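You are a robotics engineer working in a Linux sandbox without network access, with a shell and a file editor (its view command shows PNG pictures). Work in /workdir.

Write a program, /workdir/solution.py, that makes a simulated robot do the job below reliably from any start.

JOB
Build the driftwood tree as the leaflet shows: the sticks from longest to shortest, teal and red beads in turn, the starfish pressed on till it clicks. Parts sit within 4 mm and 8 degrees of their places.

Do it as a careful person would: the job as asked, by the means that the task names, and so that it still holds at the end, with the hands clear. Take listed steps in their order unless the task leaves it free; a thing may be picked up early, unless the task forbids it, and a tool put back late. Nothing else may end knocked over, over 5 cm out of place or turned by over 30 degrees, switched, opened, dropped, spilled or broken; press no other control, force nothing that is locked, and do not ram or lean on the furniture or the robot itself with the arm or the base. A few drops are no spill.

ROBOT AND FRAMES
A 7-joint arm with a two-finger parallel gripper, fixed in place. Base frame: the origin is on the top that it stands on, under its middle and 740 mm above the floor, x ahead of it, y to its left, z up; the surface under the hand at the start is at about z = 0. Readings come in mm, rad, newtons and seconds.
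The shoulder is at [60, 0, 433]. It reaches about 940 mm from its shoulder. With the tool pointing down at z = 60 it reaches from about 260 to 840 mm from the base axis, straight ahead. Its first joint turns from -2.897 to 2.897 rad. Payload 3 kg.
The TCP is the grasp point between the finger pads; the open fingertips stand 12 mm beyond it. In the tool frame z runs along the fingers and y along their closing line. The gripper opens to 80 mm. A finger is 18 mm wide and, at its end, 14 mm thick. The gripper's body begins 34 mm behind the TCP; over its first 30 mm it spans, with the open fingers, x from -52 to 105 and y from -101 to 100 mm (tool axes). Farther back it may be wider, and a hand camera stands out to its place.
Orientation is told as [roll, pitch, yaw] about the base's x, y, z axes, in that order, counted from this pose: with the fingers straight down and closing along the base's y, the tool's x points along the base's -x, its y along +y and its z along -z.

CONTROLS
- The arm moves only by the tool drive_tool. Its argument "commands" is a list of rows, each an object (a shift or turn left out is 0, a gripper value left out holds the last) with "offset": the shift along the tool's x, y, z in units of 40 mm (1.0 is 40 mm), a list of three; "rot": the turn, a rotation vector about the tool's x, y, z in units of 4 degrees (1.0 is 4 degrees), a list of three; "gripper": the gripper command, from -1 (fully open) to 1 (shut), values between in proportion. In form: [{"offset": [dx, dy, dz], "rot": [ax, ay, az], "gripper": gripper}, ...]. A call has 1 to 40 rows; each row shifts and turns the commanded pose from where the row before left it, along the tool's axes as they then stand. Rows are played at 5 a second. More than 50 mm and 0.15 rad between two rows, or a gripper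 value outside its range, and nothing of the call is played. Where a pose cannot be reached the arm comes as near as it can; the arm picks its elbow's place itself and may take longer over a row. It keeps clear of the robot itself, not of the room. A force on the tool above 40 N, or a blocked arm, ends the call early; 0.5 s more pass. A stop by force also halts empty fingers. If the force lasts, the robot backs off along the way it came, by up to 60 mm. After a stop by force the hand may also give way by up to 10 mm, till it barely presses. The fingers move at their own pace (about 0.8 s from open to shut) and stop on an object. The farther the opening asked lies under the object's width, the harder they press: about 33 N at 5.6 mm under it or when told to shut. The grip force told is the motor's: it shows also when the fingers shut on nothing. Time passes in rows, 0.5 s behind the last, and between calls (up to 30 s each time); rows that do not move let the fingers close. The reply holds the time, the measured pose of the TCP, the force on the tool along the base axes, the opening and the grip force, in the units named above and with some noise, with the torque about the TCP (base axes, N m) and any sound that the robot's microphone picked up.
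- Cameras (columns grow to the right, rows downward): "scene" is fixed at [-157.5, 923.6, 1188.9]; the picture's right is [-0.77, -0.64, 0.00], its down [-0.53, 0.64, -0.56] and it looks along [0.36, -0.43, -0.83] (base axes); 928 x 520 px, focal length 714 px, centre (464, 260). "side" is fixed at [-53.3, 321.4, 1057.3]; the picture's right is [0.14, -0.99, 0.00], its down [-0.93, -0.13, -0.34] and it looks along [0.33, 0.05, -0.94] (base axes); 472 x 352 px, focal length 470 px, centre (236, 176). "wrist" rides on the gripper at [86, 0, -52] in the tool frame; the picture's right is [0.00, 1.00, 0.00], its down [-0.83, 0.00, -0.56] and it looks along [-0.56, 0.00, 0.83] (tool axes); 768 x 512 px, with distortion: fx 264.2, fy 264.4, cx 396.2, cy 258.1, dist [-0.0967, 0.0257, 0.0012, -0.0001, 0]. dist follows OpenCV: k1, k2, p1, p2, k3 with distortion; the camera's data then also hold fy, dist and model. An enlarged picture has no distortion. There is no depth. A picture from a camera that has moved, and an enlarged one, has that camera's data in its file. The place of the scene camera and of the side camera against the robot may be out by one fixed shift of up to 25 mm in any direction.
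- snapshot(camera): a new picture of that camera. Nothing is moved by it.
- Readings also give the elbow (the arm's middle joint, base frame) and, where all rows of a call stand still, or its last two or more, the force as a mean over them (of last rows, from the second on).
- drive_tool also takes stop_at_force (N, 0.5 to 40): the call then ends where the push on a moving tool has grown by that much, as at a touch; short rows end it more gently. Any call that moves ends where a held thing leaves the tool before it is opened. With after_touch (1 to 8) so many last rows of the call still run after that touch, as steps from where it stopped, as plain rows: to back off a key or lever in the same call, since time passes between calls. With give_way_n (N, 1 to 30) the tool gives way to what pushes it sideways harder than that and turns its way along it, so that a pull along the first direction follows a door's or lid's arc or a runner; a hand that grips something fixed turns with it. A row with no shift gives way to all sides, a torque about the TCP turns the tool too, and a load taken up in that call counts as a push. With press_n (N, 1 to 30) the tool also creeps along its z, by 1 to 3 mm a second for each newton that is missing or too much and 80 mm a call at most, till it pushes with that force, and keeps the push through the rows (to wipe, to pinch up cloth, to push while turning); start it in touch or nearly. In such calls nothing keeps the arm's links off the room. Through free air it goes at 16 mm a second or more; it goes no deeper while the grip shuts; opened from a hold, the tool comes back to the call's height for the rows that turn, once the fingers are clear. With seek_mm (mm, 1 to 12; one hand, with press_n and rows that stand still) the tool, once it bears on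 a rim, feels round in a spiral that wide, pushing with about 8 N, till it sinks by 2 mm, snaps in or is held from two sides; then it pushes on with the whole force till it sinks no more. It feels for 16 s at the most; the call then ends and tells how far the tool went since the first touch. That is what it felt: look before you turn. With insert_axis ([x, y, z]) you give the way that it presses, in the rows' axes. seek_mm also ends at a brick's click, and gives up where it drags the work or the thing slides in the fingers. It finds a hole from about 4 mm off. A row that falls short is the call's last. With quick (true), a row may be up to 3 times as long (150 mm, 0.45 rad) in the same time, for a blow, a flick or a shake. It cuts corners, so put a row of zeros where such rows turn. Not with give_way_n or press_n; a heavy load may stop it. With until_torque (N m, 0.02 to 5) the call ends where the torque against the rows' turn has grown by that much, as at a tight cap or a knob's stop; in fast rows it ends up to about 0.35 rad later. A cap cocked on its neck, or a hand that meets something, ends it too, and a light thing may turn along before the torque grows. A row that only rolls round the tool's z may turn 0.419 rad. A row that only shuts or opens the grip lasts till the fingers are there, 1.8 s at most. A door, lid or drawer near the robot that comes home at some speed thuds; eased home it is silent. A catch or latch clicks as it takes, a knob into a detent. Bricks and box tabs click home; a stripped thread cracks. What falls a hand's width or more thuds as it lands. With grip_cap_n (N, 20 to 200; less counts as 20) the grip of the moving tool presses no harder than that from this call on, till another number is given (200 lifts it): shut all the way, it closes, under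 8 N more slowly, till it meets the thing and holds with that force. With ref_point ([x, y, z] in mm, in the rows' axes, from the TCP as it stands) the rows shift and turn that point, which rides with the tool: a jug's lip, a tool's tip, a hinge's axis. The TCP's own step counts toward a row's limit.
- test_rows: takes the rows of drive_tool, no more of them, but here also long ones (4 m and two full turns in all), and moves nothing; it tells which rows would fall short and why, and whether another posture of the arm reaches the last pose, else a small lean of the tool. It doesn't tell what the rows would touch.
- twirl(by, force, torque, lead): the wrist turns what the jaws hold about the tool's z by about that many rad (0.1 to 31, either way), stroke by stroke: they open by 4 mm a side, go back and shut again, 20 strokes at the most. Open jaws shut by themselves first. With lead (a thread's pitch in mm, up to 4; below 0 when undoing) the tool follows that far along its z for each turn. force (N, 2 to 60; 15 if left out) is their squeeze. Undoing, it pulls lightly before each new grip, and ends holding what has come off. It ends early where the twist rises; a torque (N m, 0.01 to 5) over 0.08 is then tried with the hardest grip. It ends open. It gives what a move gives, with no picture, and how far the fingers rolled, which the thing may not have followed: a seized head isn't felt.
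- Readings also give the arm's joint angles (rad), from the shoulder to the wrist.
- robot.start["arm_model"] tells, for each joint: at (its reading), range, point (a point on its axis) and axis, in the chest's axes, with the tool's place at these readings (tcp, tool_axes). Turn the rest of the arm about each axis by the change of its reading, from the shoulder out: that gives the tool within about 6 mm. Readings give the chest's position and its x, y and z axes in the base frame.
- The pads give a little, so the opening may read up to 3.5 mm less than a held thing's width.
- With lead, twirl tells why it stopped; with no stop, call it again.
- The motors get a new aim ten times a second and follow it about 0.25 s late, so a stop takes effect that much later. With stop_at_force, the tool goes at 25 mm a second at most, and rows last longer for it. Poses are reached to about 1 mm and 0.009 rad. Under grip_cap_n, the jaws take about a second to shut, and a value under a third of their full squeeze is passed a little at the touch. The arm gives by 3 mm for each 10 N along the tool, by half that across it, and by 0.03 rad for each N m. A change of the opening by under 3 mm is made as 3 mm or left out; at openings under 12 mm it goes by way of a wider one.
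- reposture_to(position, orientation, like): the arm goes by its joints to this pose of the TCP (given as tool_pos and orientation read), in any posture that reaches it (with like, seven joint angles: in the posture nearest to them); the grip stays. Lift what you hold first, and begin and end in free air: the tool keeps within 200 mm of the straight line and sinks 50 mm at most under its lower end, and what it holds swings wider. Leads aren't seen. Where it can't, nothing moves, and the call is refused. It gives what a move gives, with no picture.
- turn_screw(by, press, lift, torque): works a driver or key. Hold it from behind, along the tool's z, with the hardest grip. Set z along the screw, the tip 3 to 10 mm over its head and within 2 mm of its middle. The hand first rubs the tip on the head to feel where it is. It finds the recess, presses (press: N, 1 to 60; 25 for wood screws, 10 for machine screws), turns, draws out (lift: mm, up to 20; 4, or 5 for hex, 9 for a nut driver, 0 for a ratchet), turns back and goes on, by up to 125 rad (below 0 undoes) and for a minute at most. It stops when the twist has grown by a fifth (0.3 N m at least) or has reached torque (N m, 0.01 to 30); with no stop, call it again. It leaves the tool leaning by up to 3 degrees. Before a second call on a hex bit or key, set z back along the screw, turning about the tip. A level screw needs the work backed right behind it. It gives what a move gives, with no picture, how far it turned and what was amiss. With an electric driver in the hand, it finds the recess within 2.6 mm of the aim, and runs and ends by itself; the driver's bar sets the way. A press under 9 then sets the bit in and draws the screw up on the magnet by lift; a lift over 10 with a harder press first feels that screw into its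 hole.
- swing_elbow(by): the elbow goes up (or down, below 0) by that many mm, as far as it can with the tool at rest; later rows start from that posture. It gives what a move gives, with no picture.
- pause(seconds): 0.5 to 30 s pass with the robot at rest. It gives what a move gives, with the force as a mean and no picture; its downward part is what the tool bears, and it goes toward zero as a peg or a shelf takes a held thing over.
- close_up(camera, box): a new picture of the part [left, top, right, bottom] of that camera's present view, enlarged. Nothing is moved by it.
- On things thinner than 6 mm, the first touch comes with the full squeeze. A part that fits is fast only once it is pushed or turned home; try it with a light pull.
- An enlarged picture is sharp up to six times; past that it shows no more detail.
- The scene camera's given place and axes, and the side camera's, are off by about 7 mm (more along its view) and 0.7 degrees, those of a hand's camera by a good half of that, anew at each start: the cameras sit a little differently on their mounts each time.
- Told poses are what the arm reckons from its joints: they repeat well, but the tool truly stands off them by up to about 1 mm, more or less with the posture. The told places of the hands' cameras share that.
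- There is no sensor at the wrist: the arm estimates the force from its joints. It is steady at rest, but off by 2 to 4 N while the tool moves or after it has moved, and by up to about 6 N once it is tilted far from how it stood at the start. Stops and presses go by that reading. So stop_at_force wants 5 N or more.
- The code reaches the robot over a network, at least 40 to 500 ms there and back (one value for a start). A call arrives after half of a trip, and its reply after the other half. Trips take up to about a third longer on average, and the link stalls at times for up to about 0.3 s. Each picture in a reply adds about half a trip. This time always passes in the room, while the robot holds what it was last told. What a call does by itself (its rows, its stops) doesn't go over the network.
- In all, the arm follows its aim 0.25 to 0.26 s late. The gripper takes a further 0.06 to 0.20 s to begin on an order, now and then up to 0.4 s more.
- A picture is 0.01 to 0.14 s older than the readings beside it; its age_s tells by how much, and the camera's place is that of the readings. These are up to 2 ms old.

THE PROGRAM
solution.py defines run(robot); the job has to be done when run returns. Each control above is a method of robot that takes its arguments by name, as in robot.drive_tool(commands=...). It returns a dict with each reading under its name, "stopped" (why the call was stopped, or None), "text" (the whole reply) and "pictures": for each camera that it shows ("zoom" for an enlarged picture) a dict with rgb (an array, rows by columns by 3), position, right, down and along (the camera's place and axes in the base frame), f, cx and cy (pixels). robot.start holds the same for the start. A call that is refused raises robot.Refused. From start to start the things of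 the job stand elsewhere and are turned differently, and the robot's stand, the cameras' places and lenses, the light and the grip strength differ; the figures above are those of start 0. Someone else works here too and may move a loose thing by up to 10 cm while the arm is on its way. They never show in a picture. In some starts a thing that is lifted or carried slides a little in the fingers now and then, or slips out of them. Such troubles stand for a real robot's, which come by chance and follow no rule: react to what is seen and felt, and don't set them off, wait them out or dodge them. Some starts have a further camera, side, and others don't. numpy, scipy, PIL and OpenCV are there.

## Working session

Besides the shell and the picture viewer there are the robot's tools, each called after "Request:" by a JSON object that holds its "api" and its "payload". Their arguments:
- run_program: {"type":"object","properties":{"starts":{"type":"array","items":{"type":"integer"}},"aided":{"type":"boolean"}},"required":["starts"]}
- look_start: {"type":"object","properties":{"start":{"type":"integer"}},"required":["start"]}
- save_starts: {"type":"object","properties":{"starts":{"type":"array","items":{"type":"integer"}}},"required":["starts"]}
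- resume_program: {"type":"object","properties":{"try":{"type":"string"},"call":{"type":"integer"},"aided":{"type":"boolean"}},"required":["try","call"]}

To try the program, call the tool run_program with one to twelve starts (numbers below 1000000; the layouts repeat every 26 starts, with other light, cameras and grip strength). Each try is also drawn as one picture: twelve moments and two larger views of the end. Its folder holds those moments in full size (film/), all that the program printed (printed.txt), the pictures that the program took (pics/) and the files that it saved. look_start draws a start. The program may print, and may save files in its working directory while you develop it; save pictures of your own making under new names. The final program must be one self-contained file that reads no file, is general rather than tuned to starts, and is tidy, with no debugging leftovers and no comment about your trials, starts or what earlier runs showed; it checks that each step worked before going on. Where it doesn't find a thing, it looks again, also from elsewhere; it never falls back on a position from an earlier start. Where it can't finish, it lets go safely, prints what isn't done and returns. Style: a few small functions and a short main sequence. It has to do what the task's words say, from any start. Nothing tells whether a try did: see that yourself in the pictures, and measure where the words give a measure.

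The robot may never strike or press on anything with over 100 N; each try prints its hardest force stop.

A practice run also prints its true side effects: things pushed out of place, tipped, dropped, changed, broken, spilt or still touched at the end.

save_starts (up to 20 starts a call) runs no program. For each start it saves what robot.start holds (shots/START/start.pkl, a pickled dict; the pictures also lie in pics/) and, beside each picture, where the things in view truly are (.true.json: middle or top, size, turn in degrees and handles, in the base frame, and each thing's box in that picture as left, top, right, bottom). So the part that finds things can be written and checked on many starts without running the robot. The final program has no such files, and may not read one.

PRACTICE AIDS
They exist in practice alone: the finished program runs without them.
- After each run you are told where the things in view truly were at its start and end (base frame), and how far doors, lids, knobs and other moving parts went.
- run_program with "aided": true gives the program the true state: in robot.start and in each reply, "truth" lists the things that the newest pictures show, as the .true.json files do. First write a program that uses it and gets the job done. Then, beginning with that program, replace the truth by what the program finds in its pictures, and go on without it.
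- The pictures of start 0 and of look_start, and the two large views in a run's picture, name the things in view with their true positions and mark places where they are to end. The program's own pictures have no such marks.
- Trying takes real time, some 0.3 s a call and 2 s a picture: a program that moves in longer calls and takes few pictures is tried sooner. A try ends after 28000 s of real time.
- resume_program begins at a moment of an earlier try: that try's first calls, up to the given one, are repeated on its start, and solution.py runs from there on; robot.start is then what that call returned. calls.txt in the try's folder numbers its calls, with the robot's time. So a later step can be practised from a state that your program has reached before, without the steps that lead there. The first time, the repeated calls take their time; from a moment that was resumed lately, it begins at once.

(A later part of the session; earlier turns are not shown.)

```bash
cd /workdir; cat src/f_arm.py src/g_plan.py
```

```text
# ---------------------------------------------------------------- the arm

class Chain:
    """The arm's kinematics, for many postures at once."""

    def __init__(self, start):
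        model, chest = start["arm_model"], np.array(start["chest position"])
        self.at, (self.low, self.high) = np.array(model["at"]), np.array(model["range"]).T
        self.points, self.axes = model["point"] + chest, unit(np.array(model["axis"]))
        self.tool = frame(model["tcp"] + chest, Rotation.from_matrix(np.transpose(model["tool_axes"])).as_matrix())

    def forward(self, joints):
        """The tool's poses, and a point and the direction of each joint's axis."""
        pose, points, axes = np.tile(np.eye(4), (len(joints), 1, 1)), [], []
        for point, axis, angles in zip(self.points, self.axes, (joints - self.at).T):
            points.append(pose[:, :3] @ np.append(point, 1))
            axes.append(pose[:, :3, :3] @ axis)
            pose[:, :3, :3] = pose[:, :3, :3] @ Rotation.from_rotvec(np.outer(angles, axis)).as_matrix()
            pose[:, :3, 3] = points[-1] - pose[:, :3, :3] @ point
        return pose @ self.tool, np.stack(points, 1), np.stack(axes, 1)

    def inverse(self, poses, joints=None):
        """Joint angles for the poses, with the elbow up and the joints off their limits; and which are reached."""
        if joints is None:
            azimuth, _, yaw = np.radians(polar(poses).T[:3])
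            joints = np.outer(azimuth, np.eye(7)[0]) - np.outer(yaw, np.eye(7)[6]) + (0, 0.3, 0, 2, 0, 0.8, 0)
        for round_ in range(30):
            now, points, axes = self.forward(joints)
            twist = Rotation.from_matrix(poses[:, :3, :3] @ now[:, :3, :3].swapaxes(1, 2)).as_rotvec()
            error = np.hstack([(poses - now)[:, :3, 3] / 300, twist])[..., None]
            effect = np.concatenate([np.cross(axes, now[:, None, :3, 3] - points) / 300, axes], 2)
            undo = effect @ inv(effect.swapaxes(1, 2) @ effect + 1e-3 * np.eye(6))
            pull = np.clip(joints, self.low + 0.4, self.high - 0.4) - joints * (1, 1, 1.3, 1, 1, 1, 1)
            pull = pull[..., None] * 0.3 * (round_ < 24)
            step = (pull + undo @ (error - effect.swapaxes(1, 2) @ pull))[..., 0]
            step /= np.maximum(1, np.abs(step).max(1, keepdims=True) / 0.4)
            joints = np.clip(joints + step, self.low + 0.06, self.high - 0.06)
        return joints, norm(error[..., 0]) < 3e-3

    def bulk(self, joints):
        """Points on the undersides of balls that cover the wrist and the forearm."""
        tool, points, axes = self.forward(joints)
        balls = [(tool[:, :3, 3] - back * tool[:, :3, 2], 50) for back in (180, 238)]
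        balls += [(points[:, 5] - back * axes[:, 4] + side * axes[:, 5], radius) for back, side, radius in (
            (0, -3, 54), (0, 38, 54), (0, 79, 54), (65, 80, 38), (115, 75, 38), (165, 55, 46), (210, 0, 62), (290, 0, 62))]
        share = np.linspace(0, 1, 110)
        bowl = at_height(np.sqrt(share)[:, None] * heading(137.5 * np.arange(110)), -np.sqrt(1 - share))
        return np.concatenate([middle[:, None] + radius * bowl for middle, radius in balls], 1)


def polar(poses):
    """Azimuth and distance from the shoulder, yaw against the azimuth, tilt and height."""
    out = poses[..., :2, 3] - SHOULDER
    yaw = wrap(bearing(poses[..., :2, 1]) - bearing(out) - 135) + 45
    tilt = np.degrees(np.arctan2(poses[..., 2, 0], -poses[..., 2, 2]))
    return np.stack([bearing(out), norm(out), yaw, tilt, poses[..., 2, 3]], -1)


def posed(azimuth, distance, yaw, tilt, z):
    return frame(at_height(SHOULDER + distance * heading(azimuth), z), facing(azimuth + yaw, tilt))


def raised(pose, z=None):
    """The pose at another height; by default high enough to pass over everything."""
    z = 365 + max(0, -100 * pose[2, 0] - 10) if z is None else z
    return frame(at_height(pose[:2, 3], z), pose[:3, :3])


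class Arm:
    """Moves the hand and takes its pictures."""

    def __init__(self, robot):
        self.robot, self.chain, self.mount = robot, Chain(robot.start), np.eye(4)
        self.load, self.way_out = None, []
        self.lens = View(robot.start["pictures"]["wrist"], 80, self.mount)
        self.note(robot.start)

    def note(self, reply):
        self.pose = frame(reply["tool_pos"], Rotation.from_euler("xyz", reply["orientation"]).as_matrix() @ DOWN)
        self.joints, self.gap, self.reply = np.array(reply["joint angles"]), reply["finger_gap"], reply

    def rows(self, poses, step, angle):
        rows = []
        for last, pose in zip([self.pose, *poses], poses):
            change = inv(last) @ pose
            shift, twist = change[:3, 3], Rotation.from_matrix(change[:3, :3]).as_rotvec(degrees=True)
            count = int(max(norm(shift) / step, norm(twist) / angle)) + 1
            rows += [{"offset": list(spin(-twist * k / count) @ shift / count / 40), "rot": list(twist / count / 4)}
                     for k in range(count)]
        return rows

    def reaches(self, *poses):
        return "would fall short" not in self.robot.test_rows(commands=self.rows(poses, 2000, 90))["text"]

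    def move(self, *poses, step=35, **options):
        """Goes through the poses in straight lines; tells whether nothing stopped it."""
        rows = self.rows(poses, step, 7)
        for first in range(0, len(rows), 40):
            self.note(self.robot.drive_tool(commands=rows[first:first + 40], **options))
            if self.reply["stopped"]:
                return False
        return True

    def go(self, *poses, **options):
        if not self.move(*poses, **options):
            raise Trouble(f"the arm was stopped: {self.reply['stopped']}")

    def settle(self, pose):
        """Goes to the pose as exactly as the arm can tell."""
        for _ in range(4):
            self.go(pose)
            if norm((pose - self.pose)[:3, 3]) < 0.35:
                return

    def withdraw(self):
        """Goes up to the travelling height, by the way that it came down."""
        way = [pose for pose in self.way_out if pose[2, 3] > self.pose[2, 3]]
        if way or self.pose[2, 3] < raised(self.pose)[2, 3] - 10:
            self.go(*way or [raised(self.pose)], step=25)
        self.way_out = []

    def travel(self, pose, joints=None):
        """Swings about the shoulder, high over the table, and arrives in the wanted posture."""
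        self.withdraw()
        scale = np.array([10, 1, 5, 5, 1])
        corners = along([polar(self.pose) * scale, polar(pose) * scale], 34)[1:-1] / scale
        self.go(*(posed(*corner) for corner in corners), pose)
        joints = self.chain.inverse(pose[None])[0][0] if joints is None else joints
        if np.abs(joints - self.joints).max() > 0.12 or norm((pose - self.pose)[:3, 3]) > 5:
            angles = Rotation.from_matrix(pose[:3, :3] @ DOWN).as_euler("xyz")
            try:
                self.note(self.robot.reposture_to(position=list(pose[:3, 3]), orientation=list(angles), like=list(joints)))
            except self.robot.Refused:
                pass

    def grip(self, gap):
        self.note(self.robot.drive_tool(commands=[{"gripper": float(1 - min(gap, 80) / 40)}]))

    def release(self):
        self.grip(self.load[1].opening)
        self.load = None

    def view(self):
        return View(self.robot.snapshot(camera="wrist")["pictures"]["wrist"], self.gap, self.mount)

    def close_view(self, point, radius):
        """An enlarged view of everything within the radius of a point."""
        point = carry(self.lens.tool @ inv(self.pose), point)[0]
        half = np.clip(self.lens.picture["f"] * radius / ((point - self.lens.eye) @ self.lens.axes[:, 2]), 45, 250)
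        size, half = np.array(self.lens.rgb.shape[1::-1]), half * np.array([1.5, 1])
        middle = np.clip(self.lens.project(point), half, size - half)
        box = [int(side) for side in (*(middle - half), *(middle + half))]
        return View(self.robot.close_up(camera="wrist", box=box)["pictures"]["zoom"], self.gap, self.mount)


# ---------------------------------------------------------------- choosing grasps and ways

CROWDING_COST = np.array([0, 0.5, 2.5, np.inf])


def prism(corners, ys):
    outline = along([*corners, corners[0]], 4)
    return np.concatenate([np.insert(outline, 1, y, axis=1) for y in ys])


HAND = np.concatenate([
    prism([(-29, -113), (-20, -34), (20, -34), (29, -113)], np.linspace(-101, 101, 17)),
    prism([(-52, -84), (-52, -46), (-29, -46)], (-16, -8, 0, 8, 16)),
    prism([(28, -88), (79, -70), (78, -62), (97, -49), (111, -70), (92, -83), (30, -103)], (-14, -7, 0, 7, 14)),
    *(at_height(46 * heading(np.arange(0, 360, 10)), z) for z in (-110, -125, -140, -155)),
    prism([(-25, -150), (-25, -112), (25, -112), (25, -150)], (-90, -78, -66, -54))])


def hand_points(gap):
    """Points on the hand, the camera and the fingers, in the tool's frame."""
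    fingers = [(x, side * (gap / 2 + depth * min(14.5 + 0.3 * (12 - z), 27)), z) for x, side, depth, z in
               product((-9, -3, 3, 9), (-1, 1), (0, 0.5, 1), (12, 7, 2, -4, -12, -20, -28))]
    return np.concatenate([HAND, fingers])


def part_points(part):
    """Points on a part, in its own frame."""
    ends, radius, height = Part(part.kind, np.zeros(2), 0, part.length).bulk()
    if part.kind == "star":
        return np.concatenate([circle(13, 0, 12)[:, 0], 34 * Z + circle(33, 0, 5)[:, 0, ::-1]])
    outline = (along(ends, 10)[:, None] + (radius - 5) * heading(np.arange(0, 360, 60) + 30)).reshape(-1, 2)
    return np.concatenate([at_height(outline, 0), at_height(outline, height)])


@dataclass(eq=False)
class Grasp:
    """hold is the part's pose in the tool's frame; drag is how the closing fingers move it on the table."""
    hold: np.ndarray
    width: float
    opening: float
    cost: float
    drag: np.ndarray = field(default_factory=lambda: np.eye(4))

    def lever(self):
        """How far from the hole the fingers are."""
        return norm(inv(self.hold)[:2, 3])


def grasp_at(part, xy, yaw, tilt, width, cost, z=None):
    """A grasp, given against the part as it lies; by default the fingertips stay just above the wood."""
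    tool = frame(at_height(xy, z or 1.8 + heading(abs(tilt)) @ (12, 9)), facing(yaw, tilt))
    return Grasp(inv(tool) @ part.attitude(), width, width + 13, cost)


def notch_grasp(star, notch, yaw, tilt):
    """Takes the lying starfish between its arms; notch 0 has the fingers on both sides of the socket."""
    xy = (33.5, 0) - (9.7 - np.sign(90 - yaw) * 7 * np.tan(np.radians(tilt))) * heading(72 * notch)
    return grasp_at(star, xy, 72 * notch + yaw, tilt, 40, abs(tilt - 12) / 40 + (notch != 0))


def grasps(part, tilts=(0, 7, 15, 25, 35, 42), from_end=45):
    """Grasps with which the camera sees the part's hole and the hand can bring it to the rod."""
    if part.lying:
        return [notch_grasp(part, 0, 0, tilt) for tilt in (-10, 0, 9, 18)]
    if part.kind == "star":
        return [grasp_at(part, (0, 0), 90, tilt, 11, abs(tilt - 20) / 60 + (z - 42) / 8, z)
                for z, tilt in product((42, 48), tilts[:-1])]
    offsets = [x for x in (0, 14, -25, 38, -60, 63, 90) if abs(x) <= max(part.length / 2 - from_end, 0)]
    return [grasp_at(part, (x, 0), 0, tilt, WIDTH[part.kind], abs(x) / 250 + (x > 70) + max(15 - tilt - x / 3, 0) / 25)
            for x, tilt in product(offsets, tilts) if tilt < 40 or not part.length]


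def rough_grasps(part):
    """Grasps that are good enough to move a part out of a tight spot."""
    if part.lying:
        return [notch_grasp(part, *way) for way in product((0, 2, 3), (0, 180), (-10, 0, 9, 18))]
    found = grasps(part, (-33, -25, -17, -8, 0, 7, 15, 25, 35, 45), 30)
    if part.kind == "star":
        return found + [grasp_at(part, (0, 0), 0, tilt, 64, 2, 46) for tilt in (-25, 0, 25)]
    drags = [(0, -19), (0, 19)] + [*product((-25, 25), (-14, 0, 14)), (-45, 0), (45, 0)] * bool(part.length)
    for grasp, (angle, shift) in product(list(found), drags):
        pivot = frame(inv(grasp.hold)[:3, 3])
        drag = pivot @ frame(np.zeros(3), turn("z", angle)) @ frame(shift * Y) @ inv(pivot)
        opening = (grasp.width + 18 * heading(abs(angle))[1]) / heading(angle)[0] + 2 * abs(shift) + 11
        found.append(replace(grasp, drag=drag, opening=min(opening, 80), cost=grasp.cost + 3 + abs(angle) / 20))
    return found


def righting_grasps(part):
    """For a toppled stick, poses with one finger beside it; for a round part, steep grasps across its hole."""
    if part.kind == "stick":
        return [grasp_at(part, (0, y), 0, tilt, 67, abs(tilt) / 30, 17 + heading(abs(tilt)) @ (12, 9))
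                for y, tilt in product((-28, 28), (-15, 0, 15, 30))]
    return [grasp_at(part, (0, 0), 90, tilt, WIDTH[part.kind], tilt < 0) for tilt in (-30, -20, 35, 45)]


def turned(part):
    """The part in all the turns that look the same."""
    step = 360 if part.lying else 15 if part.kind in PROFILE and not part.toppled else 180
    return [replace(part, yaw=part.yaw + extra) for extra in range(0, 360, step)]


def hand_costs(rate, poses, part, grasp):
    """How crowded it is for the hand and the part at each pose; inf where they would touch something."""
    points = np.concatenate([hand_points(grasp.opening), carry(grasp.hold, part_points(part))])
    return CROWDING_COST[rate(carry(poses, points))]


def arm_costs(chain, rate, poses, costs, joints=None):
    """The costs of the poses with the arm's awkwardness added, and the joint angles for them."""
    free, angles, costs = np.isfinite(costs), np.zeros((len(poses), 7)), np.array(costs)
    if free.any():
        angles[free], reached = chain.inverse(poses[free], None if joints is None else np.tile(joints, (free.sum(), 1)))
        slack = np.minimum(angles[free] - chain.low, chain.high - angles[free]).min(1)
        costs[free] += np.where(reached, CROWDING_COST[rate(chain.bulk(angles[free]))], np.inf)
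        costs[free] += 3 * np.maximum(0.35 - slack, 0) + 0.3 * np.abs(angles[free, 2]) + 0.03 * np.abs(angles[free, 6])
    return costs, angles


def way_up(chain, rate, part, grasp, pose, joints):
    """A free way from a grasp on the table to the travelling height, and the joint angles up there; or None."""
    azimuth, distance = polar(pose)[:2]
    lift = part.bulk()[2] + 22 - pose[2, 3]
    shifts = [np.zeros(2)] * bool(distance > 300) + [
        max(350 - distance, 60) * heading(azimuth + angle) for angle in (0, 35, -35, 75, -75, 120, -120, 180)]
    for shift in shifts:
        top = raised(frame(at_height(shift, 0)) @ pose)
        corners = pose[:3, 3] + [(0, 0, 0), (0, 0, lift), (*(shift * 55 / max(norm(shift), 55)), lift + 3), (*shift, 200)]
        corners = [*corners, top[:3, 3]]
        poses = np.array([frame(point, pose[:3, :3]) for point in along(corners, 14)[1:]])
        costs, angles = arm_costs(chain, rate, poses, hand_costs(rate, poses, part, grasp), joints)
        if np.isfinite(costs).all() and np.abs(np.diff(angles, axis=0)).max() < 0.3 and polar(top)[1] > 295:
            return [frame(corner, pose[:3, :3]) for corner in corners], angles[-1]
    return None


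def table_options(chain, table, part, spots, choice):
    """Spot, grasp, way up and posture for each way to have the part in hand at one of the spots, the best first."""
    rate, places = table.crowding(part), np.array([spot.pose() for spot in spots])
    poses = [places @ grasp.drag @ inv(grasp.hold) for grasp in choice]
    costs = [hand_costs(rate, pose, part, grasp) + grasp.cost for pose, grasp in zip(poses, choice)]
    poses = np.reshape(poses, (-1, 4, 4))
    costs, angles = arm_costs(chain, rate, poses, np.ravel(costs))
    for index in np.argsort(costs)[:min(40, np.isfinite(costs).sum())]:
        grasp, spot = choice[index // len(spots)], spots[index % len(spots)]
        way = way_up(chain, rate, spot, grasp, poses[index], angles[index])
        if way:
            yield spot, grasp, *way


def lookouts(pose, part):
    """Two poses beside the one that holds the part over the rod's tip; the camera sees the tip from both."""
    over = raised(pose, pose[2, 3] + ROD_TOP + 14 - (pose @ part)[2, 3])
    side = np.clip(0.55 * norm((part - View.LENS)[:3, 3]), 58, 95)
    return [over @ frame(side * Y), over @ frame(-side * Y)]


def lowest(table, part, grasp):
    """The height to which the part can be brought down the rod before the rod's tip meets the hand."""
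    around = carry(inv(grasp.hold), np.concatenate([hand_points(grasp.width), [(0, 0, -200)]]))
    depth = np.min(around[norm(around[:, :2]) < 6.5, 2], initial=300) - 6
    return table.tops()[-1] if part.kind == "star" else max(table.tops()[-1] + 0.7, ROD_TOP - depth)


def rod_options(chain, table, part, choice, direction):
    """For each grasp the cost, the tool's pose and the posture of the best way to let go on the rod."""
    rate, seat, poses, costs = table.crowding(part, True), table.tops()[-1], [], []
    if part.kind == "stick":
        yaws, extra = direction + FAN[part.length] + np.array([0, 180]), 0
    else:
        yaws = direction + np.arange(0, 360, 15 if part.kind == "star" else 30)
        extra = 8 * (np.abs(wrap(yaws - direction - 90, 180)) > 1) * (part.kind == "star")
    for grasp in choice:
        z = lowest(table, part, grasp)
        low = [frame(at_height(table.stand.xy, z), turn("z", yaw)) @ inv(grasp.hold) for yaw in yaws]
        poses.append(np.array([[pose, *lookouts(pose, grasp.hold), raised(pose)] for pose in low]))
        costs.append(hand_costs(rate, poses[-1], part, grasp) + np.reshape(extra + (z - seat) / 70, (-1, 1)))
    costs, angles = arm_costs(chain, table.crowding(part), np.reshape(poses, (-1, 4, 4)), np.ravel(costs))
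    angles = angles.reshape(len(choice), -1, 4, 7)
    costs = np.where(np.ptp(angles, axis=2).max(2) < 1.3, costs.reshape(len(choice), -1, 4).max(2), np.inf)
    return [(costs[k, best], poses[k][best, 0], angles[k, best, 3]) for k, best in enumerate(costs.argmin(1))]


def direct_options(chain, table, part):
    """The ways to take a part so that it can go straight onto the rod."""
    choice = grasps(part)
    choice = [replace(grasp, cost=grasp.cost + option[0])
              for grasp, option in zip(choice, rod_options(chain, table, part, choice, table.direction))]
    return table_options(chain, table, part, turned(part), choice)


def blocked_parts(chain, table):
    """Plays the rest of the build through; gives the parts that could not be taken directly in their turn."""
    future = copy(table)
    while part := len(future.tree) < len(STEPS) and future.next_part():
        if not any(direct_options(chain, future, part)):
            yield part
        future.stack(part, table.direction + FAN.get(part.length, 0))


def best_direction(chain, table):
    """The direction for the sticks that is easy to build and overhangs the fewest loose parts."""
    def cost(direction):
        tree = replace(table.stand, kind="stick", length=max(FAN))
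        fan = np.concatenate([along(replace(tree, length=length, yaw=direction + angle).bulk()[0], 10)
                              for length, angle in FAN.items()])
        total = sum(4 * np.exp((45 - norm(fan - part.xy).min()) / 20) for part in table.parts if part.kind != "trunk")
        for part in table.parts:
            if part.kind == "star" or part.length in list(FAN)[:3]:
                usual = [grasp for grasp in grasps(part) if grasp.cost < 0.3][-3:]
                total += min(20, *(option[0] for option in rod_options(chain, table, part, usual, direction)))
        return total
    return min(range(0, 180, 12), key=cost)


def free_spots(table, part):
    """Places on open wood, within easy reach, to put a part down."""
    room, spots = table.room(part), []
    for _ in range(8):
        xy = table.GRID.reshape(-1, 2)[room.argmax()]
        room[norm(table.GRID - xy) < 50] = -np.inf
        yaws = bearing(xy - SHOULDER) + np.arange(-90, 91 if part.lying else 270, 30)
        spots += [replace(part, xy=xy, yaw=yaw) for yaw in yaws]
    return spots


def slide_options(chain, table, part):
    """Like table_options, for shut fingertips that press on the part and slide it to the spot."""
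    rate, room, height = table.crowding(part), table.room(part), 14.5 if part.lying else part.bulk()[2]
    offsets = {33 * part.lying + side * max(part.length / 2 - 17, 0) for side in (-1, 1)}
    presses = [grasp_at(part, (x, 0), yaw, tilt, 0, tilt / 20 + abs(x) / 100, height + heading(tilt) @ (12, 9))
               for x, yaw, tilt in product(offsets, range(0, 360, 15), (0, 12, 25))]
    presses = [replace(press, opening=0) for press in presses]
    goals = part.xy + np.multiply.outer((40, 80, 130, 190), heading(part.yaw + np.arange(0, 360, 15))).reshape(-1, 2)
    tracks = [(goal, np.array([replace(part, xy=xy).pose() for xy in along([part.xy, goal], 15)[1:]]))
              for goal in goals[np.argsort(-room[table.cells(goals)])]]
    for goal, track in [pair for pair in tracks if rate(carry(pair[1], part_points(part))).max() < 3][:16]:
        choice = [replace(press, cost=press.cost + hand_costs(rate, track @ inv(press.hold), part, press).max())
                  for press in presses]
        for spot, press, *_ in islice(table_options(chain, table, part, [replace(part, xy=goal)], choice), 3):
            yield from ((spot, *option[1:]) for option in table_options(chain, table, part, [part], [press]))
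```

```bash
cd /workdir; cat src/h_main.py src/debug.py; cat dbg.sh lg.py ed.py
```

```text
# ---------------------------------------------------------------- looking

def survey(arm, table):
    """Looks over the whole table, from other places too if something is missing; tells whether all is there."""
    pairs = []
    arm.grip(80)
    for distance, first in ((470, -99), (600, -82), (370, -82)):
        azimuths = np.arange(first, 100, 33) * (1 if polar(arm.pose)[0] < 0 else -1)
        for azimuth, yaw in zip(azimuths, (90, -90) * 4):
            arm.travel(posed(azimuth, distance, yaw, 22, 410))
            left = arm.view()
            arm.go(arm.pose @ frame(40 * Y))
            pairs.append((left, arm.view()))
        if not table.stand:
            arm.mount = true_mount(Plan(view.mounted(np.eye(4))) for pair in pairs for view in pair)
        pairs = [[view.mounted(arm.mount) for view in pair] for pair in pairs]
        points = np.concatenate([relief(*pair) for pair in pairs])
        if table.take_stock([Plan(view) for pair in pairs for view in pair], points):
            return True
    return False


def plan_over(arm, xy, aside=0):
    """A picture of a place from above."""
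    azimuth, distance = bearing(xy - SHOULDER), np.clip(norm(xy - SHOULDER), 350, 660)
    arm.travel(posed(azimuth + aside, distance, 90 if polar(arm.pose)[2] > -20 else -90, 22, 365))
    return Plan(arm.view())


def look_at(arm, table, part):
    """Looks at a part and its surroundings; tells whether the part is seen."""
    plan = plan_over(arm, part.xy)
    if part in table.refresh(plan) and part.kind != "star":
        return True
    seen = star_in([plan], part.xy, 150) if part.kind == "star" else part.failures and table.toppled_in([plan], part)
    if seen and part.kind in PROFILE:
        view = arm.close_view(at_height(seen.xy, 12), 30)
        guesses = [replace(seen, toppled=False), *(replace(seen, yaw=yaw) for yaw in range(0, 360, 15))]
        seen = max((outline_fit(view, guess) for guess in guesses), key=lambda pair: pair[0])[1]
    if seen:
        part.xy, part.yaw, part.lying, part.toppled = seen.xy, seen.yaw, seen.lying, seen.toppled
    return bool(seen)


def measured(arm, spot):
    """The spot of a part on the table as a close view shows it, or None if the part is not there."""
    pose, height = spot.pose(), HEIGHT[spot.kind]
    if spot.kind == "star" or spot.toppled:
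        share, spot = outline_fit(arm.close_view(carry(pose, height / 2.2 * Z)[0], 16 + height / 2), spot)
        return spot if share > 0.25 else None
    view = arm.close_view(at_height(spot.xy, height), 22)
    pose = hole_fit(view, spot.kind, pose, np.array([5, 5, 10, 0, 0, 0]))
    if pose is None or abs(pose[2, 3]) > 0.12 * (view.eye[2] - height):
        return None
    say("   height %.1f of %.0f" % (pose[2, 3], view.eye[2] - height))
    return replace(spot, xy=view.onto(carry(pose, height * Z)[0], height))


def held(arm):
    """The grasp as a close view shows it now."""
    part, grasp = arm.load
    meant, roll = arm.pose @ grasp.hold, 10 * (part.kind in PROFILE)
    if part.kind == "star":
        view = arm.close_view(carry(meant, 20 * Z)[0], 42)
        pose, share = fit([view], star_outline, meant, np.array([3, 3, 3, 4, 4, 4]), (4, 2, 1, 0.6))
        fast = share > 0.18
    else:
        view = arm.close_view(carry(meant, HEIGHT[part.kind] * Z)[0], 20)
        pose = hole_fit(view, part.kind, meant, np.array([3, 3, 2, roll, roll, 0]))
        lean, shift = (np.inf, np.inf) if pose is None else norm((pose - meant)[:3, 2:].T)
        fast = max(20 * lean, shift - grasp.lever() / 20) < 5 + min(part.failures, 3)
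    if not fast or arm.gap < grasp.width - 5:
        raise Trouble(f"the {part.kind} has slipped")
    return replace(grasp, hold=inv(arm.pose) @ (frame(pose[:3, 3], meant[:3, :3]) if roll else pose))


def find_rod(arm, table, pose, joints):
    """Measures the rod's tip from both sides of the held part; if it is not there, looks for the stone first."""
    for _ in range(2):
        pose = frame(at_height(table.stand.xy - (pose @ arm.load[1].hold)[:2, 3], 0)) @ pose
        arm.travel(raised(pose), joints)
        views = []
        for lookout in lookouts(pose, held(arm).hold):
            arm.go(lookout)
            views.append(arm.close_view(at_height(table.stand.xy, ROD_TOP - 10), 28))
        xy = rod_fit(views, table.stand.xy, max(table.tops()[-1] + 4, 245))
        if xy is not None:
            table.stand.xy = xy
            return
        table.stand = stand_in(plan_over(arm, table.stand.xy, 8)) or table.stand
    raise Trouble("the rod is not where it was seen")


def sits(arm, table):
    """Whether the newest part is seen around the rod, on top of the others."""
    plan = plan_over(arm, table.stand.xy, 8)
    tints = plan.behind(plan.tint, at_height(table.stand.xy + 7 * heading(np.arange(0, 360, 20)), table.tops()[-1]))
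    return table.tree[-1].kind == min(TINT, key=lambda kind: np.median(norm(tints - TINT[kind])))


# ---------------------------------------------------------------- handling

def first_reachable(arm, options):
    """Goes over the first option whose way down the robot itself also accepts."""
    for spot, grasp, way, joints in islice(options, 8):
        arm.travel(way[-1], joints)
        if arm.reaches(*way[::-1]):
            return spot, grasp, way
    return None


def touch_down(arm, pose):
    """Feels down toward a pose and a little beyond; tells whether the hand came to rest near it."""
    free = arm.move(raised(pose, pose[2, 3] + 3), stop_at_force=7)
    free = free and arm.move(raised(pose, pose[2, 3] - 6), step=1, stop_at_force=6)
    return not free and arm.pose[2, 3] < pose[2, 3] + 8


def pick(arm, part, options):
    """Takes the part and lifts it; tells whether there was a way to."""
    chosen = first_reachable(arm, options)
    if not chosen:
        return False
    spot, grasp, way = chosen
    arm.grip(grasp.opening)
    arm.way_out = way[1:]
    arm.go(way[3], *([way[2] + 0.4 * (way[3] - way[2])] if part.kind == "star" else way[2:0:-1]))
    seen = measured(arm, spot)
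    if not seen or norm(seen.xy - spot.xy) > 7:
        raise Trouble(f"the {part.kind} is not where it was seen")
    way[:2] = [seen.pose() @ inv(spot.pose()) @ pose for pose in way[:2]]
    arm.way_out = way[1:]
    arm.go(*way[2:0:-1] if part.kind == "star" else way[1:2])
    arm.settle(way[1])
    if not arm.move(way[0], stop_at_force=8) and arm.pose[2, 3] > way[0][2, 3] + 2.5:
        raise Trouble(f"the fingers met something above the {part.kind}")
    hold = inv(arm.pose) @ seen.pose() @ grasp.drag
    say("   joints", np.round(arm.joints - arm.chain.inverse(arm.pose[None])[0][0], 2))
    arm.grip(0)
    if not -10 < arm.gap - grasp.width < 4:
        arm.grip(grasp.opening)
        raise Trouble(f"the fingers did not close on the {part.kind}")
    arm.load = part, replace(grasp, hold=hold, width=arm.gap, opening=grasp.width + 13, drag=np.eye(4))
    arm.withdraw()
    return True


def put_down(arm, table):
    """Lays the held part on open wood, or else back where it was."""
    part, grasp = arm.load
    for last in False, False, False, True:
        spots = [replace(part)] if last else free_spots(table, part)
        chosen = first_reachable(arm, table_options(arm.chain, table, part, spots, [grasp]))
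        if chosen:
            spot, _, way = chosen
            arm.way_out = way[1:]
            arm.go(*way[3:0:-1])
            if touch_down(arm, way[0]):
                arm.release()
                part.xy, part.yaw = spot.xy, spot.yaw
                return arm.withdraw()
            table.clutter[norm(table.GRID - spot.xy) < 60] += table.OFF_TABLE
    raise Trouble(f"there is no room to put the {part.kind} down")


def reach_for(arm, part, options):
    """Brings the hand to just above the first option that can be reached; gives its spot and its pose."""
    chosen = first_reachable(arm, options)
    if not chosen:
        raise Trouble(f"the hand cannot get at the {part.kind}")
    spot, grasp, way = chosen
    arm.grip(grasp.opening)
    arm.way_out = way[1:]
    arm.go(*way[3:0:-1])
    return spot, way[0]


def slide_out(arm, table, part):
    """Slides a part that the hand does not fit around toward open wood."""
    spot, pose = reach_for(arm, part, slide_options(arm.chain, table, part))
    if not touch_down(arm, pose):
        raise Trouble(f"the {part.kind} is not where it was seen")
    arm.way_out, start = [], arm.pose
    arm.move(raised(start, start[2, 3] - 1), frame(at_height(spot.xy - part.xy, -1)) @ start, step=3, stop_at_force=20)
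    say("slid", arm.reply["wrist_force"])
    part.xy = part.xy + (arm.pose - start)[:2, 3]
    arm.withdraw()


def set_upright(arm, table, part):
    """Gets a toppled part back on its face: a stick by a rising push at its top, a round one by a turn of the hand."""
    options = table_options(arm.chain, table, part, turned(part), righting_grasps(part))
    if part.kind == "stick":
        _, pose = reach_for(arm, part, options)
        arm.go(pose, stop_at_force=7)
        arm.way_out = []
        arm.move(frame(at_height(22 * unit(pose[:2, 3] - part.xy), 12)) @ pose, stop_at_force=7)
    elif pick(arm, part, options):
        tilt, part.toppled = polar(arm.pose)[3], False
        arm.load = part, grasp_at(part, (0, 0), 0, tilt - 65 * np.sign(tilt), arm.gap, 0)
        put_down(arm, table)
    else:
        slide_out(arm, table, part)


def enter(arm, table, yaw):
    """Feels the held part's hole onto the rod's tip; gives the grasp that did it."""
    for nudge in (0, 0), *(2 * heading(np.arange(45, 360, 90))):
        grasp = held(arm)
        over = frame(at_height(table.stand.xy + nudge, ROD_TOP + 4), turn("z", yaw)) @ inv(grasp.hold)
        arm.go(raised(over, over[2, 3] + 8))
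        arm.settle(over)
        free = arm.move(raised(over, over[2, 3] - 13), step=2.5, stop_at_force=7)
        if free or (arm.pose @ grasp.hold)[2, 3] < ROD_TOP - 6:
            return held(arm) if grasp.lever() > 20 else grasp
        arm.go(raised(arm.pose, over[2, 3] + 8))
    raise Trouble(f"the {arm.load[0].kind} does not go onto the rod")


def press_home(arm, seat):
    """Pushes the starfish down to about this height of the tool; tells whether it clicked."""
    arm.move(raised(arm.pose, seat), step=1, stop_at_force=6)
    z = arm.pose[2, 3]
    while not any(sound in str(arm.reply.get("heard")) for sound in ("snap", "click")):
        z -= 0.6
        if z < seat - 12 or arm.reply["wrist_force"][2] > 31:
            return False
        arm.move(raised(arm.pose, z))
        say("   press", arm.reply["tool_pos"], arm.reply["wrist_force"], arm.reply["torque"], z, seat)
    return True


def thread(arm, table):
    """Puts the held part on the rod and lowers it as far as the hand can follow."""
    part, grasp = arm.load
    (cost, pose, joints), = rod_options(arm.chain, table, part, [grasp], table.direction)
    if not np.isfinite(cost):
        raise Trouble(f"the hand cannot bring the {part.kind} to the rod")
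    yaw = bearing((pose @ grasp.hold)[:2, 0])
    find_rod(arm, table, pose, joints)
    grasp = enter(arm, table, yaw)
    z = arm.pose[2, 3] + lowest(table, part, grasp) - (arm.pose @ grasp.hold)[2, 3]
    if part.kind == "star":
        table.clicked = press_home(arm, z)
    else:
        arm.move(raised(arm.pose, z), stop_at_force=12)
    table.stack(part, yaw)
    arm.release()
    if part.kind == "star":
        arm.grip(80)
        arm.go(arm.pose @ frame(-45 * Z))
    arm.withdraw()


# ---------------------------------------------------------------- the job

def locate(arm, table, part):
    """Looks at a part and sets it upright if it has toppled; tells whether it is seen."""
    for _ in range(4):
        seen = look_at(arm, table, part)
        if not part.toppled or not seen:
            return seen
        set_upright(arm, table, part)
    raise Trouble(f"the {part.kind} stays on its side")


def move_aside(arm, table, part):
    """Moves a part from a tight spot to open wood."""
    part.moves += 1
    locate(arm, table, part)
    if pick(arm, part, table_options(arm.chain, table, part, turned(part), rough_grasps(part))):
        put_down(arm, table)
    else:
        slide_out(arm, table, part)


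def add(arm, table, part):
    """One try at putting a part on the tree; first moves aside what a stick could put out of reach."""
    for other in blocked_parts(arm.chain, table) if part.kind == "stick" else []:
        if other is not part and other.moves < 3:
            return move_aside(arm, table, other)
    locate(arm, table, part)
    if not pick(arm, part, direct_options(arm.chain, table, part)):
        part.failures += part.moves > 1
        return move_aside(arm, table, part)
    thread(arm, table)
    if part.kind != "star" and not sits(arm, table):
        top = table.tree.pop()
        survey(arm, table)
        if (part.kind, part.length) in table.missing():
            table.stack(top, top.yaw)


def recover(arm, table, part):
    """Gets the hand up and empty, and finds out where the part now is."""
    arm.note(arm.robot.pause(seconds=1))
    part, grasp = arm.load or (part, None)
    if grasp and arm.gap < grasp.width - 5:
        part.xy = (arm.pose @ grasp.hold)[:2, 3]
        say("LOST", short(part), short(arm.pose))
        arm.release()
    arm.withdraw()
    if arm.load:
        put_down(arm, table)
    part.failures += 1
    if part in table.parts and not (locate(arm, table, part) and part.failures % 3):
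        survey(arm, table)


def build(arm, table):
    """Adds the parts in their order, as long as there is progress."""
    tries, troubled = Counter(), None
    while len(table.tree) < len(STEPS) and tries[len(table.tree)] < 14:
        tries[len(table.tree)] += 1
        try:
            if troubled:
                recover(arm, table, troubled)
            if not table.next_part():
                survey(arm, table)
            troubled = table.next_part()
            if not troubled:
                return
            add(arm, table, troubled)
            troubled = None
        except (Trouble, arm.robot.Refused) as trouble:
            print(f"Trying again: {trouble}.")


def finish(arm, table):
    """Presses on the starfish's top if it has not clicked yet, and takes the hand away."""
    if len(table.tree) == len(STEPS) and not table.clicked:
        azimuth, distance = polar(table.stand.pose())[:2]
        arm.travel(posed(azimuth, distance, 0, 0, 365))
        arm.grip(0)
        table.clicked = press_home(arm, table.tops()[-1] + 11)
    if arm.load:
        put_down(arm, table)
    plan_over(arm, table.stand.xy, 20)


def run(robot):
    arm, table = Arm(robot), Table()
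    try:
        survey(arm, table)
        if table.stand:
            table.direction = best_direction(arm.chain, table)
            build(arm, table)
            finish(arm, table)
    except (Trouble, robot.Refused) as trouble:
        print(f"Stopped: {trouble}.")
    undone = [f"{kind} {length or ''}".strip() for kind, length in STEPS[len(table.tree):]]
    undone += ["the starfish's click"] * (not table.clicked)
    print("Not done: " + ", ".join(undone) if undone else "The tree is built.")


# ---- dev logging (not part of the final program)
import pickle, time, traceback
cv2.setNumThreads(1)
LOG = {"views": [], "calls": [], "truth": {}}
OUT = open("debug.txt", "w")
ARM = []
def short(x):
    if isinstance(x, Part): return f"<{x.kind}{int(x.length) or ''} {np.round(x.xy,1)} {x.yaw:.0f}{' lying' if x.lying else ''}{' toppled' if x.toppled else ''}>"
    if isinstance(x, Grasp):
        t = inv(x.hold); return f"<grasp at {np.round(t[:3,3],1)} rv {np.round(Rotation.from_matrix(DOWN@t[:3,:3]).as_rotvec(degrees=True),1)} w {x.width:.1f}>"
    if isinstance(x, np.ndarray) and x.shape == (4, 4): return f"<pose {np.round(x[:3,3],1)} {np.round(polar(x)[2:4])}>"
    if isinstance(x, np.ndarray): return str(np.round(x, 2))
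    if isinstance(x, (tuple, list)): return "(" + ", ".join(map(short, x[:3] if len(x) < 4 else x[:1])) + ")"
    if isinstance(x, float): return f"{x:.2f}"
    return str(x)[:90] if isinstance(x, (str, int, bool, np.bool_, type(None))) else ""
def say(*a):
    print(f"{ARM[0].reply['clock'] if ARM else 0:7.1f}", *a, file=OUT, flush=True)
def traced(name, keep=False):
    f = globals()[name]
    def g(*a, **k):
        t = time.process_time()
        try:
            r = f(*a, **k)
        except Trouble as e:
            say(name, "TROUBLE", e); raise
        say(name, short([x for x in a if isinstance(x, (Part, str))]), "->", short(r), f"[{time.process_time()-t:.1f}s, view {len(LOG['views'])-1}]")
        return r
    globals()[name] = g
for _n in ("survey", "true_mount", "best_direction", "look_at", "measured", "first_reachable", "pick", "put_down", "held", "rod_fit", "enter", "press_home", "slide_out", "touch_down", "thread", "add", "star_in", "sits", "move_aside", "recover", "set_upright"):
    if _n in globals(): traced(_n)
_fit = fit
def fit(views, shape, pose, slack, reaches):
    r = _fit(views, shape, pose, slack, reaches)
    say("   fit share %.2f shift %s turn %s" % (r[1], np.round((r[0]-pose)[:3,3],2), np.round(Rotation.from_matrix(r[0][:3,:3]@pose[:3,:3].T).as_rotvec(degrees=True),1)))
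    LOG["calls"].append(("fit", len(LOG["views"]) - 1, len(views), pose, r[0], [v.project(seen_outline(shape, r[0], v)[0]) for v in views]))
    return r
def _keep(f):
    def g(self, *a):
        v = f(self, *a); p = dict(v.picture); p["rgb"] = cv2.imencode(".jpg", p["rgb"], [1, 97])[1]
        LOG["views"].append((p, v.gap, self.mount, self.pose)); return v
    return g
Arm.view, Arm.close_view = _keep(Arm.view), _keep(Arm.close_view)
_note = Arm.note
def note(self, reply):
    ARM[:] = [self]; _note(self, reply)
    if reply["clock"] > 2700: raise RuntimeError("too long")
    if reply.get("stopped") or reply.get("heard") or "short" in reply["text"]:
        say("   reply", reply.get("stopped"), reply.get("heard"), reply["tool_pos"], reply["wrist_force"], reply["finger_gap"], [l for l in reply["text"].split("\n") if "short" in l][:1])
Arm.note = note
_stock = Table.take_stock
def take_stock(self, *a):
    r = _stock(self, *a); say("stock", r, short(self.stand), " ".join(map(short, self.parts))); LOG.setdefault("tables", []).append(([vars(p).copy() for p in self.parts], vars(self.stand).copy(), np.float16(self.clutter))); return r
Table.take_stock = take_stock
class Proxy:
    def __init__(self, r): self._r = r
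    def __getattr__(self, n):
        f = getattr(self._r, n)
        if n not in ("snapshot", "close_up"): return f
        def g(**k):
            r = f(**k); LOG["truth"][len(LOG["views"])] = r.get("truth"); return r
        return g
def verdict(robot):
    T = robot.snapshot(camera="scene").get("truth"); LOG["end"] = T
    if not T: return
    T = T["things"] if isinstance(T, dict) else T
    st = [t for t in T if "stand" in t["name"]][0]
    on = sorted((t for t in T if t is not st and norm(np.subtract(t["centre"], st["centre"])[:2]) < 6), key=lambda t: t["centre"][2])
    d = [wrap(t["yaw"] - FAN[min(FAN, key=lambda l: abs(l - t["size"][0]))] - TABLE[0].direction, 180) for t in on if "stick" in t["name"]]
    print("on rod", len(on), "top", on and on[-1]["foot_top_z"], "fan errors", np.round(d).astype(int), "tilt", max([t["tilt"] for t in on] or [0]))
TABLE = []
_init = Table.__init__
def init(self): _init(self); TABLE.append(self)
Table.__init__ = init
_run = run
def run(robot):
    try:
        _run(Proxy(robot)); verdict(robot)
    except Exception:
        say(traceback.format_exc()); print(traceback.format_exc()[-400:])
    finally:
        LOG["start"] = {k: v for k, v in robot.start.items() if k != "pictures"}
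        pickle.dump(LOG, open("log.pkl", "wb"))
# usage: dbg.sh run t0 t1
awk -v a=$2 -v b=$3 '$1>=a && $1<=b' runs/$1/debug.txt | grep -vE "^ *[0-9.]+ (add|thread|enter|recover|move_aside|pick|held) TROUBLE|fit share (1.00|0.9)|(add|thread|enter) \(" | sed -E 's/; the commanded pose[a-zA-Z,'"'"' ]*//; s/np.float64//g; s/ \[[0-9.]+s, view/ [v/; s/the force on the tool changed by as much as was asked/touch/; s/(measured|held|pick) \(.*\) ->/\1/' | cut -c1-${4:-170}
import pickle,cv2,numpy as np,glob,sys
def log(run):
    L=pickle.load(open(glob.glob(f'runs/{run}*/log.pkl')[0] if '_' not in run else f'runs/{run}/log.pkl','rb'))
    return L
def view(C,L,i):
    p,gap,mount,pose=L['views'][i]; p=dict(p); p['rgb']=cv2.imdecode(p['rgb'],1); return C.View(p,gap,mount)
def overlay(L,i,w=480):
    p=L['views'][i][0]; im=cv2.imdecode(p['rgb'],1).copy()
    for c in L['calls']:
        if c[0]=='fit' and c[1]-c[2]<i<=c[1]:
            for u,v in c[5][i-c[1]+c[2]-1]: cv2.circle(im,(int(u*8),int(v*8)),12,(0,255,0),-1,cv2.LINE_AA,3)
    im=cv2.resize(im,(w,w*2//3),interpolation=cv2.INTER_AREA); cv2.putText(im,str(i),(5,20),0,.6,(255,255,0),2); return im
if __name__=='__main__':
    import dev
    L=log(sys.argv[1]); ids=list(eval(sys.argv[2])); cols=int(sys.argv[3]) if len(sys.argv)>3 else 3
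    dev.show('a',[overlay(L,i,1440//max(cols,2)) for i in ids],cols)
def sub(f,a,b):
    s=open('src/'+f).read(); assert s.count(a)==1,(f,a,s.count(a)); open('src/'+f,'w').write(s.replace(a,b))
def func(f,name,new):
    import re
    s=open('src/'+f).read(); m=re.search(r'^( *)def %s\('%name,s,re.M); ind=m[1]
    e=re.search(r'\n\n+(?=%s\S|\S)'%ind,s[m.start():]); end=m.start()+e.start() if e else len(s.rstrip('\n'))
    while e and s[m.start()+e.end():].startswith(ind+'    '): raise SystemExit('nested')
    open('src/'+f,'w').write(s[:m.start()]+new.strip('\n')+s[end:])
```

```bash
cd /workdir; ls runs | tail -20; grep -n "pick (<star" runs/020_start25/debug.txt | head; tail -5 runs/020_start25/printed.txt; grep -c . runs/020_start25/debug.txt; grep -E "thread \(|TROUBLE" runs/020_start25/debug.txt | cut -c1-120 | tail -50
```

```text
014_start6
014_start7
014_start8
015_start0
015_start5
016_start2
016_start8
017_start2
018_start2
019_start2
020_start1
020_start13
020_start17
020_start21
020_start25
020_start3
020_start6
020_start9
021_start17
022_start17
55:  261.2 pick (<star [451. 155.] 0>) -> True [0.5s, view 24]
422: 1083.4 pick (<star [ 95. 501.] 80>) -> True [0.5s, view 129]
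446: 1154.1 pick (<star [483.  -3.] 90>) -> True [0.5s, view 140]
486: 1258.6 pick (<star [197. 527.] 160>) -> True [0.4s, view 155]
513: 1452.3 pick (<star [485.  -3.] 90>) -> True [0.4s, view 180]
537: 1524.6 pick (<star [486.  -4.] 90>) -> True [0.3s, view 191]
561: 1596.5 pick (<star [488.  -2.] 90>) -> True [0.3s, view 202]
588: 1781.1 pick (<star [412.  76.] 100>) -> True [0.3s, view 227]
612: 1853.9 pick (<star [483.  -2.] 90>) -> True [0.3s, view 238]
648: 1947.0 pick (<star [443. -30.] 80>) -> True [0.4s, view 249]
Trying again: the rod is not where it was seen.
Trying again: the rod is not where it was seen.
Trying again: the rod is not where it was seen.
Not done: the starfish's click
on rod 15 top [245.0, 258.0] fan errors [-1  1 -1  1 -7 -2 -9] tilt 0
772
  167.1 thread () -> None [1.5s, view 19]
  339.3 thread () -> None [0.8s, view 31]
  381.0 thread () -> None [1.7s, view 38]
  440.0 thread () -> None [0.6s, view 45]
  483.8 thread () -> None [1.8s, view 52]
  538.8 thread () -> None [0.7s, view 59]
  586.9 thread () -> None [2.5s, view 66]
  637.7 thread () -> None [0.8s, view 74]
  696.8 thread () -> None [2.1s, view 81]
  753.2 thread () -> None [0.7s, view 88]
  768.4 pick TROUBLE the teal is not where it was seen
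  768.4 add TROUBLE the teal is not where it was seen
  830.4 thread () -> None [2.2s, view 98]
  887.9 thread () -> None [0.6s, view 105]
  939.4 thread () -> None [1.7s, view 112]
 1002.7 thread () -> None [0.6s, view 119]
 1049.4 thread () -> None [2.1s, view 126]
 1101.8 thread TROUBLE the rod is not where it was seen
 1101.8 add TROUBLE the rod is not where it was seen
 1207.2 enter TROUBLE the star does not go onto the rod
 1207.2 thread TROUBLE the star does not go onto the rod
 1207.2 add TROUBLE the star does not go onto the rod
 1279.6 thread TROUBLE the rod is not where it was seen
 1279.6 add TROUBLE the rod is not where it was seen
 1474.4 thread TROUBLE the rod is not where it was seen
 1474.4 add TROUBLE the rod is not where it was seen
 1546.1 thread TROUBLE the rod is not where it was seen
 1546.1 add TROUBLE the rod is not where it was seen
 1618.6 thread TROUBLE the rod is not where it was seen
 1618.6 add TROUBLE the rod is not where it was seen
 1805.1 thread TROUBLE the rod is not where it was seen
 1805.1 add TROUBLE the rod is not where it was seen
 1895.9 enter TROUBLE the star does not go onto the rod
 1895.9 thread TROUBLE the star does not go onto the rod
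 1895.9 add TROUBLE the star does not go onto the rod
 1968.9 thread TROUBLE the rod is not where it was seen
 1968.9 add TROUBLE the rod is not where it was seen
 2159.4 thread TROUBLE the rod is not where it was seen
 2159.4 add TROUBLE the rod is not where it was seen
 2233.4 thread TROUBLE the rod is not where it was seen
 2233.4 add TROUBLE the rod is not where it was seen
 2324.7 thread () -> None [1.2s, view 300]
```

```bash
cd /workdir; sh dbg.sh 020_start25 1049 1290 190; python3 lg.py 020_start25 '[130,131,132,135,136,141,142,143,144]' 3
```

```text
 1057.1 sits () -> True [v 127]
 1061.2 star_in () -> <star [ 95. 501.] 80> [v 128]
 1061.2 look_at (<star [ 95. 501.] 80>) -> True [v 128]
 1068.0 first_reachable () -> (<star [ 95. 501.] 80>, <grasp at [ 0.  0. 42.] rv [ 19.6  19.6 -88.4] w 11.0>, (<pose [ 95. 501.  42.] [84. 25.]>)) [v 128]
 1071.2    fit share 0.52 shift [-1.06 -0.59  1.5 ] turn [-0.9  0.4  4. ]
 1071.2 measured <star [ 93.9 500.4] 84> [v 129]
 1078.7    joints [-0.35 -0.    0.33 -0.04 -0.33  0.17  0.19]
 1083.4 pick True [v 129]
 1086.4    fit share 0.30 shift [0.53 0.01 0.31] turn [0.3 0.3 1.1]
 1086.4 held <grasp at [-0.2  0.3 41.9] rv [ 19.3  20.2 -87. ] w 11.0> [v 130]
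 1089.8    fit share 0.30 shift [ 0.28 -0.24  0.  ] turn [0. 0. 0.]
 1089.8 rod_fit () -> None [v 132]
 1094.5    fit share 0.33 shift [-0.02  0.41 -0.58] turn [0.1 0.5 0.7]
 1094.5 held <grasp at [-0.2 -0.5 42.8] rv [ 19.6  19.8 -87.4] w 11.0> [v 134]
 1098.0    fit share 0.29 shift [ 0.19 -0.19  0.  ] turn [0. 0. 0.]
 1098.0 rod_fit () -> None [v 136]
 1111.3 first_reachable () -> (<star [484.  -4.] -91>, <grasp at [ 0.2 -0.4 42.2] rv [ 19.2  19.7 -88.1] w 11.0>, (<pose [483.6  -4.2  42.2] [-0. 25.]>)) [v 137]
 1118.6    reply stopped in row 7: touch[484.0, -4.1, 42.0] [-0.1, -0.2, 1.3] 11.0 []
 1118.6 touch_down () -> True [v 137]
 1123.1 put_down () -> None [v 137]
 1126.5 star_in () -> <star [489.  -2.] 90> [v 138]
 1126.5 look_at (<star [489.  -2.] 90>) -> True [v 138]
 1126.5 recover (<star [489.  -2.] 90>) -> None [v 138]
 1131.2 star_in () -> <star [483.  -3.] 90> [v 139]
 1131.2 look_at (<star [483.  -3.] 90>) -> True [v 139]
 1139.2 first_reachable () -> (<star [483.  -3.] 270>, <grasp at [ 0.  0. 42.] rv [ 19.6  19.6 -88.4] w 11.0>, (<pose [483.  -3.  42.] [ 0. 25.]>)) [v 139]
 1142.1    fit share 0.55 shift [ 1.51 -1.04  0.4 ] turn [ 0.  -0.1  0. ]
 1142.1 measured <star [484.5  -4. ] -90> [v 140]
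 1149.6    joints [ 0.  0. -0. -0. -0.  0. -0.]
 1154.1 pick True [v 140]
 1160.5    fit share 0.31 shift [0.63 0.05 0.92] turn [0.5 0.3 0.3]
 1160.5 held <grasp at [-0.2  0.7 40.8] rv [ 20.2  20.2 -88.1] w 11.0> [v 141]
 1164.1    fit share 0.37 shift [ 0.15 -0.08  0.  ] turn [0. 0. 0.]
 1164.1 rod_fit () -> None [v 143]
 1169.8    fit share 0.33 shift [ 0.15 -0.08 -0.46] turn [0.4 0.4 0.3]
 1169.8 held <grasp at [ 0.2  0.5 42.2] rv [ 20.3  20.1 -88.1] w 11.0> [v 145]
 1173.2    fit share 0.59 shift [0.39 0.12 0.  ] turn [0. 0. 0.]
 1173.2 rod_fit () -> [336.22 331.22] [v 147]
 1173.2    fit share 0.27 shift [-0.19  0.49  1.02] turn [1.  0.9 0.7]
 1173.2 held <grasp at [ 0.1  0.4 40.7] rv [ 20.8  20.8 -87.6] w 11.0> [v 148]
 1180.0    reply stopped in row 4: touch[335.9, 331.2, 316.3] [-0.2, 1.2, -0.2] 11.0 []
 1180.8    fit share 0.32 shift [0.25 0.23 0.13] turn [1.1 1.2 0.2]
 1180.8 held <grasp at [-0.2  1.1 41.6] rv [ 21.2  20.9 -87.9] w 11.0> [v 149]
 1187.3    reply stopped in row 5: touch[336.9, 332.9, 316.4] [0.3, 0.3, -0.1] 11.0 []
 1188.3    fit share 0.33 shift [ 0.1   0.5  -0.76] turn [1.3 1.4 0. ]
 1188.3 held <grasp at [-0.3  1.  42.4] rv [ 21.5  21.  -88.1] w 11.0> [v 150]
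 1192.1    reply stopped in row 5: touch[334.3, 333.4, 316.4] [0.5, 1.4, -0.5] 11.0 []
 1192.9    fit share 0.33 shift [ 0.05  0.01 -0.96] turn [ 0.9  1.1 -0. ]
 1192.9 held <grasp at [ 0.1  1.  42.7] rv [ 21.2  20.7 -88.2] w 11.0> [v 151]
 1199.2    reply stopped in row 5: touch[334.1, 331.2, 316.3] [0.0, 2.8, 0.4] 11.0 []
 1200.0    fit share 0.34 shift [-0.21  0.51 -0.54] turn [1.3 1.3 0.1]
 1200.0 held <grasp at [ 0.   0.8 42.2] rv [ 21.4  21.1 -88.1] w 11.0> [v 152]
 1206.3    reply stopped in row 5: touch[337.1, 330.5, 316.2] [0.6, 1.6, 0.5] 11.0 []
 1215.0 first_reachable () -> (<star [198. 528.] -15>, <grasp at [ 0.3 -0.1 41.7] rv [ 19.9  19.7 -88.4] w 11.0>, (<pose [198.2 527.8  41.7] [ 0. 25.]>)) [v 152]
 1222.3    reply stopped in row 8: touch[198.5, 527.9, 41.8] [0.3, 1.4, -0.4] 11.0 []
 1222.3 touch_down () -> True [v 152]
 1226.8 put_down () -> None [v 152]
 1231.3 star_in () -> <star [199. 534.] 170> [v 153]
 1231.3 look_at (<star [199. 534.] 170>) -> True [v 153]
 1231.3 recover (<star [199. 534.] 170>) -> None [v 153]
 1235.4 star_in () -> <star [197. 527.] 160> [v 154]
 1235.4 look_at (<star [197. 527.] 160>) -> True [v 154]
 1243.7 first_reachable () -> (<star [197. 527.] 340>, <grasp at [ 0.  0. 42.] rv [ 19.6  19.6 -88.4] w 11.0>, (<pose [197. 527.  42.] [-5. 25.]>)) [v 154]
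 1246.6    fit share 0.53 shift [1.69 1.51 0.28] turn [ 1.5 -2.5  1.9]
 1246.6 measured <star [198.7 528.5] -18> [v 155]
 1254.2    joints [ 0.06  0.   -0.07 -0.    0.07  0.   -0.04]
 1258.6 pick True [v 155]
 1263.9    fit share 0.33 shift [-0.16  1.35 -3.39] turn [0.2 0.6 1.1]
 1263.9 held <grasp at [-0.2 -0.8 45.8] rv [ 20.   20.2 -87.3] w 11.0> [v 156]
 1267.5    fit share 0.45 shift [-0.31 -0.36  0.  ] turn [0. 0. 0.]
 1267.5 rod_fit () -> None [v 158]
 1273.2    fit share 0.25 shift [ 2.04 -1.38  4.66] turn [-0.6 -0.4  3.4]
 1273.2 held <grasp at [ 0.4  1.8 37.8] rv [ 18.4  19.7 -85.2] w 11.0> [v 160]
 1276.9    fit share 0.39 shift [ 0.04 -0.24  0.  ] turn [0. 0. 0.]
 1276.9 rod_fit () -> None [v 162]
 1289.2 first_reachable () -> (<star [484.  -4.] -91>, <grasp at [ 0.9 -0.1 42.4] rv [ 19.6  19.9 -88.5] w 11.0>, (<pose [483.9  -4.9  42.4] [ 0. 25.]>)) [v 163]
```

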